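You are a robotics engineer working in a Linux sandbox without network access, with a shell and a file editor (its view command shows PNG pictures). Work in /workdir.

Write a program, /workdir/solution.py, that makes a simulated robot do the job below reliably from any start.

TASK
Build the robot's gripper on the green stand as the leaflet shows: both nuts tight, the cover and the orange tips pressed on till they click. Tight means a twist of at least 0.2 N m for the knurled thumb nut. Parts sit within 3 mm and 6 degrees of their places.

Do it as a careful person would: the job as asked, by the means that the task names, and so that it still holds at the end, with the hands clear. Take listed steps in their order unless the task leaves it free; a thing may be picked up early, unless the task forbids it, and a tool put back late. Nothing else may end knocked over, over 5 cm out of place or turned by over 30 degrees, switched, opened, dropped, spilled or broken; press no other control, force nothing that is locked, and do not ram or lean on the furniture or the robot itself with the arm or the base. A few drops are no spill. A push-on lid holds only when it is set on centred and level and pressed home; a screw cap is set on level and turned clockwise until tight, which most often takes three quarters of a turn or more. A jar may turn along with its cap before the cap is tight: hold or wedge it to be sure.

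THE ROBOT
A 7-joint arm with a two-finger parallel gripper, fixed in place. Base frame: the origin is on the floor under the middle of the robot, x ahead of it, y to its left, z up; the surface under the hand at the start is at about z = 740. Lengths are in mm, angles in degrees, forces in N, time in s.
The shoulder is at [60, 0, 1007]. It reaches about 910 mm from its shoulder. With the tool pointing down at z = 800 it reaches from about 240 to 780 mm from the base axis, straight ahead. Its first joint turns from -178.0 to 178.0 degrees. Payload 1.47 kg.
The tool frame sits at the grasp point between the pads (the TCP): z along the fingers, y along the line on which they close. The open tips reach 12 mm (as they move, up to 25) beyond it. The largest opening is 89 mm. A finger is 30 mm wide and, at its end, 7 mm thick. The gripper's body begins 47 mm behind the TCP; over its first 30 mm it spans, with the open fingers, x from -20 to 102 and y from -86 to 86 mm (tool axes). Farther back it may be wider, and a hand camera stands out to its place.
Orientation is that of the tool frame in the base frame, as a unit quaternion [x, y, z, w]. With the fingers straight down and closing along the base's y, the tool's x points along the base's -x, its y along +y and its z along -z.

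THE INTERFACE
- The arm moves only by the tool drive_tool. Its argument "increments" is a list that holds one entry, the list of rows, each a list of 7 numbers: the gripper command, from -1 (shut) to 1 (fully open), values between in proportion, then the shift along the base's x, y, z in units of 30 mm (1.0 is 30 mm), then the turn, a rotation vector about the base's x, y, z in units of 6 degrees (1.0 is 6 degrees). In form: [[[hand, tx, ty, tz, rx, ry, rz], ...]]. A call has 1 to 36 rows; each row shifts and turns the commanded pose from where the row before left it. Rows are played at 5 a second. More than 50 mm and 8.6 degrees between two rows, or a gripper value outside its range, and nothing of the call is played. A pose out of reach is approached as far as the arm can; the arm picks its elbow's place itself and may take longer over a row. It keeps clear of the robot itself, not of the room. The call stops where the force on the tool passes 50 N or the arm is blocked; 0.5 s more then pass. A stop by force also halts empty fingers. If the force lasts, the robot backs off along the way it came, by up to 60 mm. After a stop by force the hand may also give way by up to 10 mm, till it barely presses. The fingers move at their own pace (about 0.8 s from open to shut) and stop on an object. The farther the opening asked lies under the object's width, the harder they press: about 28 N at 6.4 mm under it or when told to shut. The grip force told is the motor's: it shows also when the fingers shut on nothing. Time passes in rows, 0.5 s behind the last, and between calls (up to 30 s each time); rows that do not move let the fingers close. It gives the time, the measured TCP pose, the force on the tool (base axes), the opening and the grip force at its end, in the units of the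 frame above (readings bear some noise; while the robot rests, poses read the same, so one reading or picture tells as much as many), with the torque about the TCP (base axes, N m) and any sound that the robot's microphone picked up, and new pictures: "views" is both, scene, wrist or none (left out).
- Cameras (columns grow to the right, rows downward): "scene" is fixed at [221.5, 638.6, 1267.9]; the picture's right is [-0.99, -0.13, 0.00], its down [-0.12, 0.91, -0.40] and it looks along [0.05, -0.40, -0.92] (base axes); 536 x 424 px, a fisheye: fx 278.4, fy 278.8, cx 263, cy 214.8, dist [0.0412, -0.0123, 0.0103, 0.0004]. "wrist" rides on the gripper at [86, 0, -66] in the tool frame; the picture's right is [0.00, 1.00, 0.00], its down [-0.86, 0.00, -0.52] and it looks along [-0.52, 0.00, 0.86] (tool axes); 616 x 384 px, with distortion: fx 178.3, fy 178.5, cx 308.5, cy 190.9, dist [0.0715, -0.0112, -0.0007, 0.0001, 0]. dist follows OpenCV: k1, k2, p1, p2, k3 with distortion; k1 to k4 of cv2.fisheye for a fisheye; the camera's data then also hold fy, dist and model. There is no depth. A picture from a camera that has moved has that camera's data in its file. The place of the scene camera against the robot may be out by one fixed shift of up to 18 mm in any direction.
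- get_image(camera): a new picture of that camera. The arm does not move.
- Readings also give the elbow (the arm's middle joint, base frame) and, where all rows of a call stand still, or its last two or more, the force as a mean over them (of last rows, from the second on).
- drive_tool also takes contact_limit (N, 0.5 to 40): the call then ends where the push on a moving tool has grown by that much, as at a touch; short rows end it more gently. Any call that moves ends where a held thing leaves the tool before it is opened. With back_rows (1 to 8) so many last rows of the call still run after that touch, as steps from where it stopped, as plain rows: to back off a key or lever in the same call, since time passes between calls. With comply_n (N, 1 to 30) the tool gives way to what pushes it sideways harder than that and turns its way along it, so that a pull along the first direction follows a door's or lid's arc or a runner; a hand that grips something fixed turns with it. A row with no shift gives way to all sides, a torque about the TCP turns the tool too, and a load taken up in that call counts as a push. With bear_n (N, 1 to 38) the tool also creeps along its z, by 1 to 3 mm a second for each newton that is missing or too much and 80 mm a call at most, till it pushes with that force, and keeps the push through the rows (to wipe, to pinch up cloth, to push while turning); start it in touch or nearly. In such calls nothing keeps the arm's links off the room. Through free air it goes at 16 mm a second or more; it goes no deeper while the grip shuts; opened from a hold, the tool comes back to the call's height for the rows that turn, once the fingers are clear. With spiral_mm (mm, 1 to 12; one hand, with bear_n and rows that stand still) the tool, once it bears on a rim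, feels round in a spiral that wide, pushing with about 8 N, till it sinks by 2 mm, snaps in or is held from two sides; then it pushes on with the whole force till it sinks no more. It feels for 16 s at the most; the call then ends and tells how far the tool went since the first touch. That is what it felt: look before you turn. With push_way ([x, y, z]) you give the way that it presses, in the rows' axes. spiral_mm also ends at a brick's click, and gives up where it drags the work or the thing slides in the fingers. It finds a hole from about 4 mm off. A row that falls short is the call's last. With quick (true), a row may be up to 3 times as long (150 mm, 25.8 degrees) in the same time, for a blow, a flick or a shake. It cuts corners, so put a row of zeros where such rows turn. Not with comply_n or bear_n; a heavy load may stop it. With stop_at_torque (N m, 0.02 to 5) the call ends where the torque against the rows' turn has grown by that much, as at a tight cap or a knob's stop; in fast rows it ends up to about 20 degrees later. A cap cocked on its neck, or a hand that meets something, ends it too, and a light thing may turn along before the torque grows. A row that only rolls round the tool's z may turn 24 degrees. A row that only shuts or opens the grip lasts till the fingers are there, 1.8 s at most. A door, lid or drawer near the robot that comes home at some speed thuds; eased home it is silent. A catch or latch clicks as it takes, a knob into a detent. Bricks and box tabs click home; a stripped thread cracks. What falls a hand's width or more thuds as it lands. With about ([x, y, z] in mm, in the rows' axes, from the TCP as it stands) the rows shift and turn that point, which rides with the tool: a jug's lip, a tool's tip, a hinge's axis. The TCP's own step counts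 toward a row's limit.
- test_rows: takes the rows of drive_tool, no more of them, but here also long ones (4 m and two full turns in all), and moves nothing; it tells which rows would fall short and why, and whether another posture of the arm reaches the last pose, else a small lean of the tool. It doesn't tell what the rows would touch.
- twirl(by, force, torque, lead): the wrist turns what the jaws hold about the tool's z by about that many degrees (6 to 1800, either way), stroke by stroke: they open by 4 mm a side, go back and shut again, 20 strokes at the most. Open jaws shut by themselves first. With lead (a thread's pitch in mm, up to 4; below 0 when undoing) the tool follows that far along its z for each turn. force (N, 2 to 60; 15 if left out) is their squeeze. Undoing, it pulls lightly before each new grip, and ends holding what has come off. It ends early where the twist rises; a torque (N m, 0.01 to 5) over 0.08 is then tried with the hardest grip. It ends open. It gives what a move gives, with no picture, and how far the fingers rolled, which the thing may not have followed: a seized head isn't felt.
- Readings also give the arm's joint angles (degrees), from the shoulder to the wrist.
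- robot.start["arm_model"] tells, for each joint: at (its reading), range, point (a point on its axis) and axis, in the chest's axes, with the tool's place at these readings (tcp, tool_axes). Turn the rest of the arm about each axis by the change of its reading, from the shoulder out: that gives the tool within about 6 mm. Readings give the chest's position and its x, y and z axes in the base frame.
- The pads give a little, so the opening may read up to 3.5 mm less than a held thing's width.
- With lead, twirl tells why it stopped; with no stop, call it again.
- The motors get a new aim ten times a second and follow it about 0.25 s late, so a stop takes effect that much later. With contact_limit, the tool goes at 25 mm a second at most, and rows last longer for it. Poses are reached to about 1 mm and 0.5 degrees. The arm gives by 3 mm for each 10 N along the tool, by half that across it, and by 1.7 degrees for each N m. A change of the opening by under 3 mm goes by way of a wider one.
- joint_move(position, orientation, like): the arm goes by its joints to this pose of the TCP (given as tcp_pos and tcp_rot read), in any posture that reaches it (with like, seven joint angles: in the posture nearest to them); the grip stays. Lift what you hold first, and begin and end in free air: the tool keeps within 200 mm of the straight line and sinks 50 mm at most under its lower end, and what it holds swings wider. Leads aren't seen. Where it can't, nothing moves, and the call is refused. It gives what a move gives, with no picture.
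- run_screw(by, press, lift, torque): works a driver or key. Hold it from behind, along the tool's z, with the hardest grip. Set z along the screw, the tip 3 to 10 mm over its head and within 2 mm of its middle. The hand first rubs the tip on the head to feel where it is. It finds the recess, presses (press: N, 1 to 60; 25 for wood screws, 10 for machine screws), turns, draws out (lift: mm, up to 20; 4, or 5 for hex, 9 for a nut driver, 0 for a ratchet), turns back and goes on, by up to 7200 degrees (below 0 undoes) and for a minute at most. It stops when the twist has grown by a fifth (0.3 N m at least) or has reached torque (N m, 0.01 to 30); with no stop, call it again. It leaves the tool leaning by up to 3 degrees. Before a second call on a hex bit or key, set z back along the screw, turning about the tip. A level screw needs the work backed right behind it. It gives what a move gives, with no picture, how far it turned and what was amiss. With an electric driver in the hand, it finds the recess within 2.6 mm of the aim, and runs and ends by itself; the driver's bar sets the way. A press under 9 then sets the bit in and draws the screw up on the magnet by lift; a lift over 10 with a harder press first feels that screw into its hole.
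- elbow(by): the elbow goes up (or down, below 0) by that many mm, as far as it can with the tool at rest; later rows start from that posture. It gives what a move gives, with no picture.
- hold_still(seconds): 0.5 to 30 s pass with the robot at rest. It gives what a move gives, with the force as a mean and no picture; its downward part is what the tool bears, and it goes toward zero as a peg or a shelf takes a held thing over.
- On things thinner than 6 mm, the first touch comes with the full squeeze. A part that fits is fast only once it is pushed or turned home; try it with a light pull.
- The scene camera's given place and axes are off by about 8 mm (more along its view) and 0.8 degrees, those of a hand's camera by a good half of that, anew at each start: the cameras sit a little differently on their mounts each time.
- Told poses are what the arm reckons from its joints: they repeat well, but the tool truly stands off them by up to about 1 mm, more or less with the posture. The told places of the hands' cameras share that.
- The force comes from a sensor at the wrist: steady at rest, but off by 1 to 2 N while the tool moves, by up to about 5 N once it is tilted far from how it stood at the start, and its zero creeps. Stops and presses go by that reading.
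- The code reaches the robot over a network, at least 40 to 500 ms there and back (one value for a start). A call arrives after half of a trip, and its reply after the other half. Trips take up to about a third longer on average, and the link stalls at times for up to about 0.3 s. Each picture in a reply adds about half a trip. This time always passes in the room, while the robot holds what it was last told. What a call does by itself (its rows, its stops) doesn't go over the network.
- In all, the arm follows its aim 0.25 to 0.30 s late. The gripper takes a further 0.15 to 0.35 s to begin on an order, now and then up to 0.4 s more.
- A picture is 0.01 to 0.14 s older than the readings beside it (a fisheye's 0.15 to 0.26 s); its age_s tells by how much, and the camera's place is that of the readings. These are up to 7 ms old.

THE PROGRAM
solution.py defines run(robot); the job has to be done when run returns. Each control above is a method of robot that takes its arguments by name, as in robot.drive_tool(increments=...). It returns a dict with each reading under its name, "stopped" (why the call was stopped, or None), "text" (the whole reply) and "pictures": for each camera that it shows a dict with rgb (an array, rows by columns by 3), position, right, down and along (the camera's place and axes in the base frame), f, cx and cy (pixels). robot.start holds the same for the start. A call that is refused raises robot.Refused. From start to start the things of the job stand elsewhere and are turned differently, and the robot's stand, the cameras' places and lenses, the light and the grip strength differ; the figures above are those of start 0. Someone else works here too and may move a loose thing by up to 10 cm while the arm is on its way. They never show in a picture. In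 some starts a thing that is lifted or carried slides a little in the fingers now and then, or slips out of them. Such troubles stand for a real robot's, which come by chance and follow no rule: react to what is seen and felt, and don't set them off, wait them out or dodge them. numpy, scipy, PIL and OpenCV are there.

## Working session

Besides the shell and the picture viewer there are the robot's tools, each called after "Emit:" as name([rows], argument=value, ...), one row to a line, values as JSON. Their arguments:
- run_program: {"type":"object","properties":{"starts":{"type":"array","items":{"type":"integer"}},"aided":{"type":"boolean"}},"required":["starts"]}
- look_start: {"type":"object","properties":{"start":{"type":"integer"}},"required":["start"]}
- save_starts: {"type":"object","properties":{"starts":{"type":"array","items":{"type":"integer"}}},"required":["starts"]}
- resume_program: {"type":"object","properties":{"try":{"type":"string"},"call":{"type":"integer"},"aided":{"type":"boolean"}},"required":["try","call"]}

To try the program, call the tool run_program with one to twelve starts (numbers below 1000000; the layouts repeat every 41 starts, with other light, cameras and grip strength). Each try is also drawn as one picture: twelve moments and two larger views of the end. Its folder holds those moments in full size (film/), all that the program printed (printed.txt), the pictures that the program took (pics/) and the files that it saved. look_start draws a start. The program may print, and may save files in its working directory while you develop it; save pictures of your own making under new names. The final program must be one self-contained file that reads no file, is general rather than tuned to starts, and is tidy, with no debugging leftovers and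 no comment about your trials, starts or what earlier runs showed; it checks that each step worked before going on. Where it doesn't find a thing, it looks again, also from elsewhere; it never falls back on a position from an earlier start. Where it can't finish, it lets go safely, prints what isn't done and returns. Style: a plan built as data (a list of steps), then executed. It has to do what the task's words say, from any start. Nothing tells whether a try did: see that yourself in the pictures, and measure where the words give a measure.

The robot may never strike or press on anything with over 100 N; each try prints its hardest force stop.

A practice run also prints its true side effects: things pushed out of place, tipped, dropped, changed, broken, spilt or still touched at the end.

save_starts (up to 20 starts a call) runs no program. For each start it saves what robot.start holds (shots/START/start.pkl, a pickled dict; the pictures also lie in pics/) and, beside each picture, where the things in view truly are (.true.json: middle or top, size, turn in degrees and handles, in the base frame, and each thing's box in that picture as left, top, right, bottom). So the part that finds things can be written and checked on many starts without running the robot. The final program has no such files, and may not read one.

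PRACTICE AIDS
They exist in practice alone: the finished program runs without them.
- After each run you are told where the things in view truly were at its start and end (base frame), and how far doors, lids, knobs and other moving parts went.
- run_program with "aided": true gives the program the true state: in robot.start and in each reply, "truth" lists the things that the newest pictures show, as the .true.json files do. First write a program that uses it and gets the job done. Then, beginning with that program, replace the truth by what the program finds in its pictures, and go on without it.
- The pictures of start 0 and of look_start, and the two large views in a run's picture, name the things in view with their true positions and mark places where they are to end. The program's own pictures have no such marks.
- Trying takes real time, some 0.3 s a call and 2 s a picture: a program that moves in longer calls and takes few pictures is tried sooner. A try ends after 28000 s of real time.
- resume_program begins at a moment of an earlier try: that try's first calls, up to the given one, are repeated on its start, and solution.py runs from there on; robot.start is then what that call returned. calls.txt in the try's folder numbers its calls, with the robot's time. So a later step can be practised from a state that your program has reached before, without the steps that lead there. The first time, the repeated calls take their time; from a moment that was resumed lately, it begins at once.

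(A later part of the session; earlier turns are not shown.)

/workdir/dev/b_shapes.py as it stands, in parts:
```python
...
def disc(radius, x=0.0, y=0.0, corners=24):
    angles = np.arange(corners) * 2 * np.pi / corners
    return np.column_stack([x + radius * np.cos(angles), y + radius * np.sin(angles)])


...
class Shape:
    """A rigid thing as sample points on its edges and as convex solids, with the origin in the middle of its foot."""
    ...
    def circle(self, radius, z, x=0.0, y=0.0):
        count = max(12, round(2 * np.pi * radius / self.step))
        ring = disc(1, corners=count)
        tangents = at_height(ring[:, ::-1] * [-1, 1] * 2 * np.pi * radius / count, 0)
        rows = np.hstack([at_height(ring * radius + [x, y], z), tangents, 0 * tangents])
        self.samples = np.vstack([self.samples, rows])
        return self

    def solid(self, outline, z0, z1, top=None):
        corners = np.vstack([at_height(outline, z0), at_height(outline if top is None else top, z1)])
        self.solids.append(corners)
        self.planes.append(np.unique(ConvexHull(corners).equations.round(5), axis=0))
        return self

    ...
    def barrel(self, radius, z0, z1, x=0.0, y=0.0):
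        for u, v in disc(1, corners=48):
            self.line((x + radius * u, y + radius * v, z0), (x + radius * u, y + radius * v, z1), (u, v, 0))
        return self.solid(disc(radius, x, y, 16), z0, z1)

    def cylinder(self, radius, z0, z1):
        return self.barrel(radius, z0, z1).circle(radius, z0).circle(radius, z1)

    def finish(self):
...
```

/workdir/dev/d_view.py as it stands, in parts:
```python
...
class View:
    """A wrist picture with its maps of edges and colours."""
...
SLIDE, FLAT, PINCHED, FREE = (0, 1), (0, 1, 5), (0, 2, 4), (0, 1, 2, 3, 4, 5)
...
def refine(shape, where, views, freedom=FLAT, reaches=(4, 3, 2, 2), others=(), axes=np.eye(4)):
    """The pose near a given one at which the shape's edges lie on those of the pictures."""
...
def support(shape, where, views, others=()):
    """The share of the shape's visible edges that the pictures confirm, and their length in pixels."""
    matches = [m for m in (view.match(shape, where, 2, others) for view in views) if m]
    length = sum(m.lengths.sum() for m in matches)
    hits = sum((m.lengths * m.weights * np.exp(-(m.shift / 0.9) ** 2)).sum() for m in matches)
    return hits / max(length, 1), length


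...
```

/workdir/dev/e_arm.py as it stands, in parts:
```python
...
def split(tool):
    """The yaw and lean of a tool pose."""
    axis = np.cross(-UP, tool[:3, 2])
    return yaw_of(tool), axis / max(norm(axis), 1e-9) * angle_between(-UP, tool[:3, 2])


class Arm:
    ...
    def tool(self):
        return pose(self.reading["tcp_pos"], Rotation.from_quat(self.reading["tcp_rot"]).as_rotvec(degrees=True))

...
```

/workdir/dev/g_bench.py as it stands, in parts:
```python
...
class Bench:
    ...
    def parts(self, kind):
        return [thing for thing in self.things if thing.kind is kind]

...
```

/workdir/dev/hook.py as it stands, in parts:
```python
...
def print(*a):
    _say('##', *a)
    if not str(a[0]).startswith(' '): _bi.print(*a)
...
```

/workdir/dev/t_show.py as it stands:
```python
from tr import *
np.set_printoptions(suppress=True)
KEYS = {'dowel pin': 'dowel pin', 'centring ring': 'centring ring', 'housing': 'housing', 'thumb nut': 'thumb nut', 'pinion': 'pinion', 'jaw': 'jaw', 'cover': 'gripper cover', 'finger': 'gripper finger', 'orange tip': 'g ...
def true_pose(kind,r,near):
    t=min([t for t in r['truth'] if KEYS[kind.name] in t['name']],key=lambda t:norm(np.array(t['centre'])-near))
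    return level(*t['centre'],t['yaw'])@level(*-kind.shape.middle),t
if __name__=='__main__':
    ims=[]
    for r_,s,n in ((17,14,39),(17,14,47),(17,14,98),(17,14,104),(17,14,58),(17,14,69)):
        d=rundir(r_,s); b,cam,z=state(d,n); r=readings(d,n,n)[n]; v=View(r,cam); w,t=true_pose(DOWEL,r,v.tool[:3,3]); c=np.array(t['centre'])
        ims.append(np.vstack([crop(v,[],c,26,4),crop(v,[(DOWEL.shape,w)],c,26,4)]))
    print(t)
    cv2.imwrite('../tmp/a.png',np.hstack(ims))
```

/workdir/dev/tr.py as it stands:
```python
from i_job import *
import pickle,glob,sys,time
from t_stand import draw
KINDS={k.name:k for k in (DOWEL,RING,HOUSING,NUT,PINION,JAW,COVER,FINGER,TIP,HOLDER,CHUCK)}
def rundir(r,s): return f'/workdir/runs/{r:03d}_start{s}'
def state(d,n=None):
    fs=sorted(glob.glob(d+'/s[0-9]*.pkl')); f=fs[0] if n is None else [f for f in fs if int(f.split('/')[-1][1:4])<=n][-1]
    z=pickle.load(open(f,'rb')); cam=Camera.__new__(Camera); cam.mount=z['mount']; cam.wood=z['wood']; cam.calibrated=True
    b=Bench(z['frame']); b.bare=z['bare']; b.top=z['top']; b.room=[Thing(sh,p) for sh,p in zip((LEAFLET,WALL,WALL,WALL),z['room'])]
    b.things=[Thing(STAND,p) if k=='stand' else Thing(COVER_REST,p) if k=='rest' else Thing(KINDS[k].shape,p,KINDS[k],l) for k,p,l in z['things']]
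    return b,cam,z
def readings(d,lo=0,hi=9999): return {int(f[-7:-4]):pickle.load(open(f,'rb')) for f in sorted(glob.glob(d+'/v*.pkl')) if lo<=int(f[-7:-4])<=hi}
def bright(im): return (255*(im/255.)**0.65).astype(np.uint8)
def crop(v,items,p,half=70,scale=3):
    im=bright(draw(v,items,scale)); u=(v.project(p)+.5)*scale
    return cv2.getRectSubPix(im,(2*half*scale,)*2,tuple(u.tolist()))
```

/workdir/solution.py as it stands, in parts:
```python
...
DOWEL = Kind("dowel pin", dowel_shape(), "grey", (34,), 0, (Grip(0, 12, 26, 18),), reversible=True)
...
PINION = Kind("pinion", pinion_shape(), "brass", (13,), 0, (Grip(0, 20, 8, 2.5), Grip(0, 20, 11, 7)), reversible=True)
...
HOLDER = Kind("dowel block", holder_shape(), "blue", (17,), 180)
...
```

```bash
cd /workdir; grep -h "relocate" runs/017_start*/log.txt | awk '{for(i=3;i<=NF;i++) if($i ~ /^0\.[0-9]+$/ || $i=="0.0"){printf "%s:%s ", $3, $i; break}}' | tr ' ' '\n' | sort | tr '\n' ' ' | sed 's/\([a-z]*\):/\1:/g' | awk '{p=""; for(i=1;i<=NF;i++){split($i,a,":"); if(a[1]!=p){printf "\n%s ",a[1]; p=a[1]} printf "%s ",a[2]}}'; echo; grep -h -B3 -A12 "Setback" runs/017_start14/log.txt | grep -E "adopt|Setback|stopped: |left" | cut -c1-330; grep -h -A12 "Setback" runs/017_start34/log.txt runs/017_start1/log.txt | grep -E "adopt|Setback" | cut -c1-250
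```

```text
centring 0.51 0.53 0.54 0.55 0.58 0.61 0.61 0.67 
cover 0.44 0.48 0.49 0.52 0.64 0.69 0.7 0.77 
dowel 0.27 0.31 0.31 0.32 0.32 0.36 0.36 0.36 0.37 0.38 0.41 0.41 0.42 0.42 0.43 0.44 0.44 0.44 0.58 0.6 
finger 0.46 0.49 0.51 0.55 0.55 0.61 0.61 0.61 0.61 0.75 
housing 0.33 0.46 0.49 0.51 0.6 0.65 0.71 0.72 
jaw 0.47 0.52 0.52 0.52 0.55 0.56 0.57 0.59 0.61 0.61 0.66 0.68 0.68 0.68 0.7 0.71 0.73 0.75 
orange 0.02 0.6 0.61 0.62 0.65 0.67 0.7 0.72 0.72 
pinion 0.28 0.32 0.32 0.35 0.38 0.4 0.41 0.42 0.42 0.43 
thumb 0.44 0.47 0.49 0.49 0.51 0.52 0.56 0.56 0.57 0.57 0.58 0.6 0.61 0.62 0.65 0.65 0.65 0.66 0.69 0.71 0.73 0.74 
## Setback: the dowel pin did not go in.
## Setback: the dowel pin is not where it was.
## adopt dowel pin 0 0.00 [-274.0, -144.4, 5.0] y169.9 t0.0 | 0.00 [-321.3, -136.0, 5.0] y169.9 t0.0
## adopt dowel pin 1 0.49 [197.1, 60.1, 0.0] y45.0 t0.0 | 0.32 [303.2, -32.0, 5.9] y-86.5 t90.0 | 0.23 [187.6, 154.1, 5.9] y-179.1 t90.0
## Setback: the pinion is not where it was.
## adopt pinion 0 0.31 [-23.7, -67.1, 0.0] y45.0 t0.0 | 0.30 [-30.2, -46.5, 9.3] y-87.3 t90.0
455 994.1 drive 18  [84.5, -64.5, 126.4] y78.6 t0.5 F [0.4, 2.1, 2.2] w 0.0 j7 -2.4 stopped in row 7: the held thing left the tool; the commanded pose is now the measured one
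## Setback: the finger slipped out of the fingers.
## adopt finger 1 0.55 [216.7, -172.4, -0.0] y95.6 t0.0 | 0.54 [10.5, 38.8, -0.0] y-90.2 t0.0 | 0.54 [84.8, -82.0, 22.2] y-97.2 t66.7
## Setback: the jaw slipped out of the fingers.
## adopt jaw 1 0.64 [96.4, -180.4, 0.0] y106.7 t0.0 | 0.37 [50.8, -49.8, 13.7] y-89.7 t82.1 | 0.35 [9.9, -259.8, 0.0] y-179.0 t0.0
## Setback: the cover slipped out of the fingers.
## adopt cover 0 
## Setback: the orange tip is not where it was.
## adopt orange tip 0 
## adopt orange tip 1 0.66 [-153.5, 98.5, 0.0] y113.0 t0.0 | 0.50 [-153.5, 98.5, 22.0] y-67.1 t0.0 | 0.45 [-149.7, 90.2, 9.0] y-67.1 t90.0
```

```bash
cd /workdir/dev; cat > t_x.py <<'E'
from t_show import *
import re
ims=[]
for s in (1,14,27,34):
    d=rundir(17,s); n=0; got=[]
    for l in open(d+'/log.txt'):
        if l[0].isdigit(): n=int(l.split()[0])
        if l.startswith('## relocate pinion'): got.append(n)
    for n in got[-2:]:
        b,cam,z=state(d,n); r=readings(d,n,n)[n]; v=View(r,cam); w,t=true_pose(PINION,r,v.tool[:3,3]); c=np.array(t['centre'])
        w=refine(PINION.shape,w,[v],SLIDE)
        ims.append(np.vstack([crop(v,[],c,22,4),crop(v,[(PINION.shape,w)],c,22,4)]))
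print(t)
cv2.imwrite('../tmp/a.png',np.hstack(ims))
E
python t_x.py
```

```text
{'name': 'brass pinion', 'centre': [539.0, -135.0, 747.0], 'size': [20.0, 20.0, 13.0], 'yaw': 78.0, 'tilt': 0, 'foot_top_z': [740.0, 753.0]}
```

View /workdir/tmp/a.png

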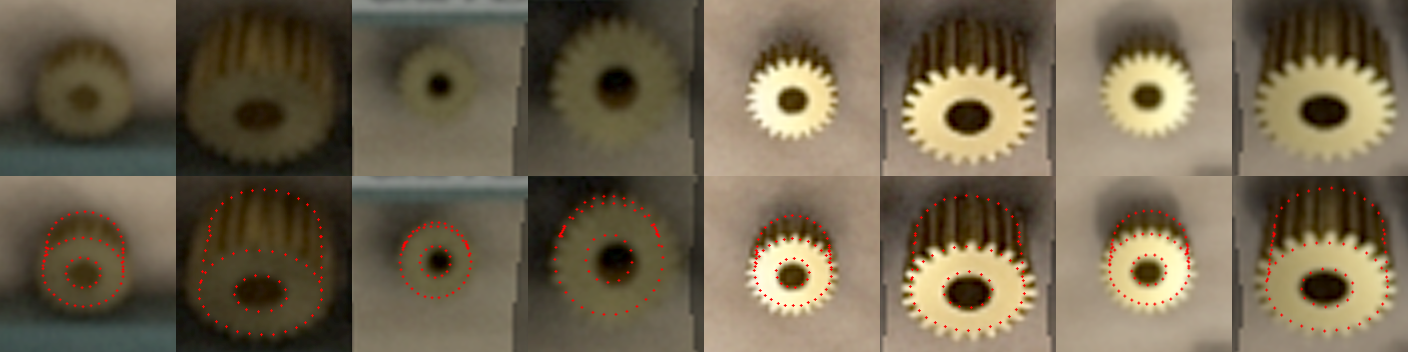

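```bash
cd /workdir/dev; cat > t_x.py <<'E'
from t_show import *
def samples(kind):
    out=[]
    for s in (1,14,27,34):
        d=rundir(17,s); n=0
        for l in open(d+'/log.txt'):
            if l[0].isdigit(): n=int(l.split()[0])
            if l.startswith('## relocate '+kind.name) and 'TRUTH' in l:
                b,cam,z=state(d,n); r=readings(d,n,n)[n]; v=View(r,cam); w,t=true_pose(kind,r,v.tool[:3,3]); 
                w[2,3]=t['foot_top_z'][0]
                out.append((v,w,[h for h in b.parts(HOLDER)]))
    return out
S=samples(PINION)
for R in (9.5,9.8,10.1,10.4,10.7):
  for h in (3.4,3.75,4.1):
    sh=Shape(2).cylinder(R,0,13).circle(h,0).circle(h,13).finish()
    print(R,h,np.round([support(sh,refine(sh,w,[v],SLIDE),[v])[0] for v,w,o in S],2))
S=samples(DOWEL); ims=[]
for R,c,z in ((6,4.6,1.5),(6,5,1),(6,5.4,1),(6,4.2,1.5),(5.7,5,1),(6.3,5,1),(6,6,0.5)):
    sh=Shape(2).barrel(R,z,34-z).circle(c,0).circle(c,34).solid(disc(4.6,corners=8),0,34).finish()
    q=[support(sh,refine(sh,w,[v],SLIDE,others=o),[v],o)[0] for v,w,o in S]
    print(R,c,np.round([np.min(q),np.median(q),np.mean(q)],2))
E
python t_x.py
```

```text
9.5 3.4 [0.5  0.38 0.6  0.29 0.57 0.34 0.56 0.49 0.48 0.47]
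9.5 3.75 [0.48 0.41 0.57 0.29 0.55 0.34 0.54 0.49 0.5  0.45]
9.5 4.1 [0.46 0.32 0.53 0.24 0.53 0.38 0.52 0.47 0.45 0.4 ]
9.8 3.4 [0.61 0.37 0.64 0.34 0.58 0.36 0.65 0.55 0.59 0.51]
9.8 3.75 [0.6  0.4  0.6  0.33 0.56 0.4  0.61 0.55 0.57 0.49]
9.8 4.1 [0.57 0.36 0.55 0.32 0.53 0.41 0.57 0.55 0.55 0.44]
10.1 3.4 [0.72 0.41 0.62 0.43 0.56 0.4  0.73 0.63 0.69 0.48]
10.1 3.75 [0.71 0.45 0.57 0.42 0.54 0.4  0.69 0.61 0.66 0.46]
10.1 4.1 [0.68 0.4  0.53 0.41 0.5  0.44 0.65 0.61 0.63 0.46]
10.4 3.4 [0.78 0.48 0.57 0.48 0.58 0.47 0.77 0.64 0.7  0.56]
10.4 3.75 [0.76 0.45 0.53 0.45 0.54 0.46 0.75 0.65 0.67 0.54]
10.4 4.1 [0.71 0.48 0.49 0.42 0.47 0.44 0.7  0.64 0.64 0.53]
10.7 3.4 [0.76 0.49 0.52 0.56 0.56 0.55 0.76 0.66 0.69 0.62]
10.7 3.75 [0.76 0.46 0.5  0.53 0.52 0.53 0.72 0.65 0.66 0.6 ]
10.7 4.1 [0.71 0.51 0.48 0.49 0.49 0.51 0.67 0.6  0.61 0.57]
6 4.6 [0.35 0.57 0.57]
6 5 [0.36 0.54 0.57]
6 5.4 [0.35 0.52 0.52]
6 4.2 [0.35 0.55 0.55]
5.7 5 [0.42 0.57 0.59]
6.3 5 [0.34 0.51 0.52]
6 6 [0.34 0.53 0.55]
```

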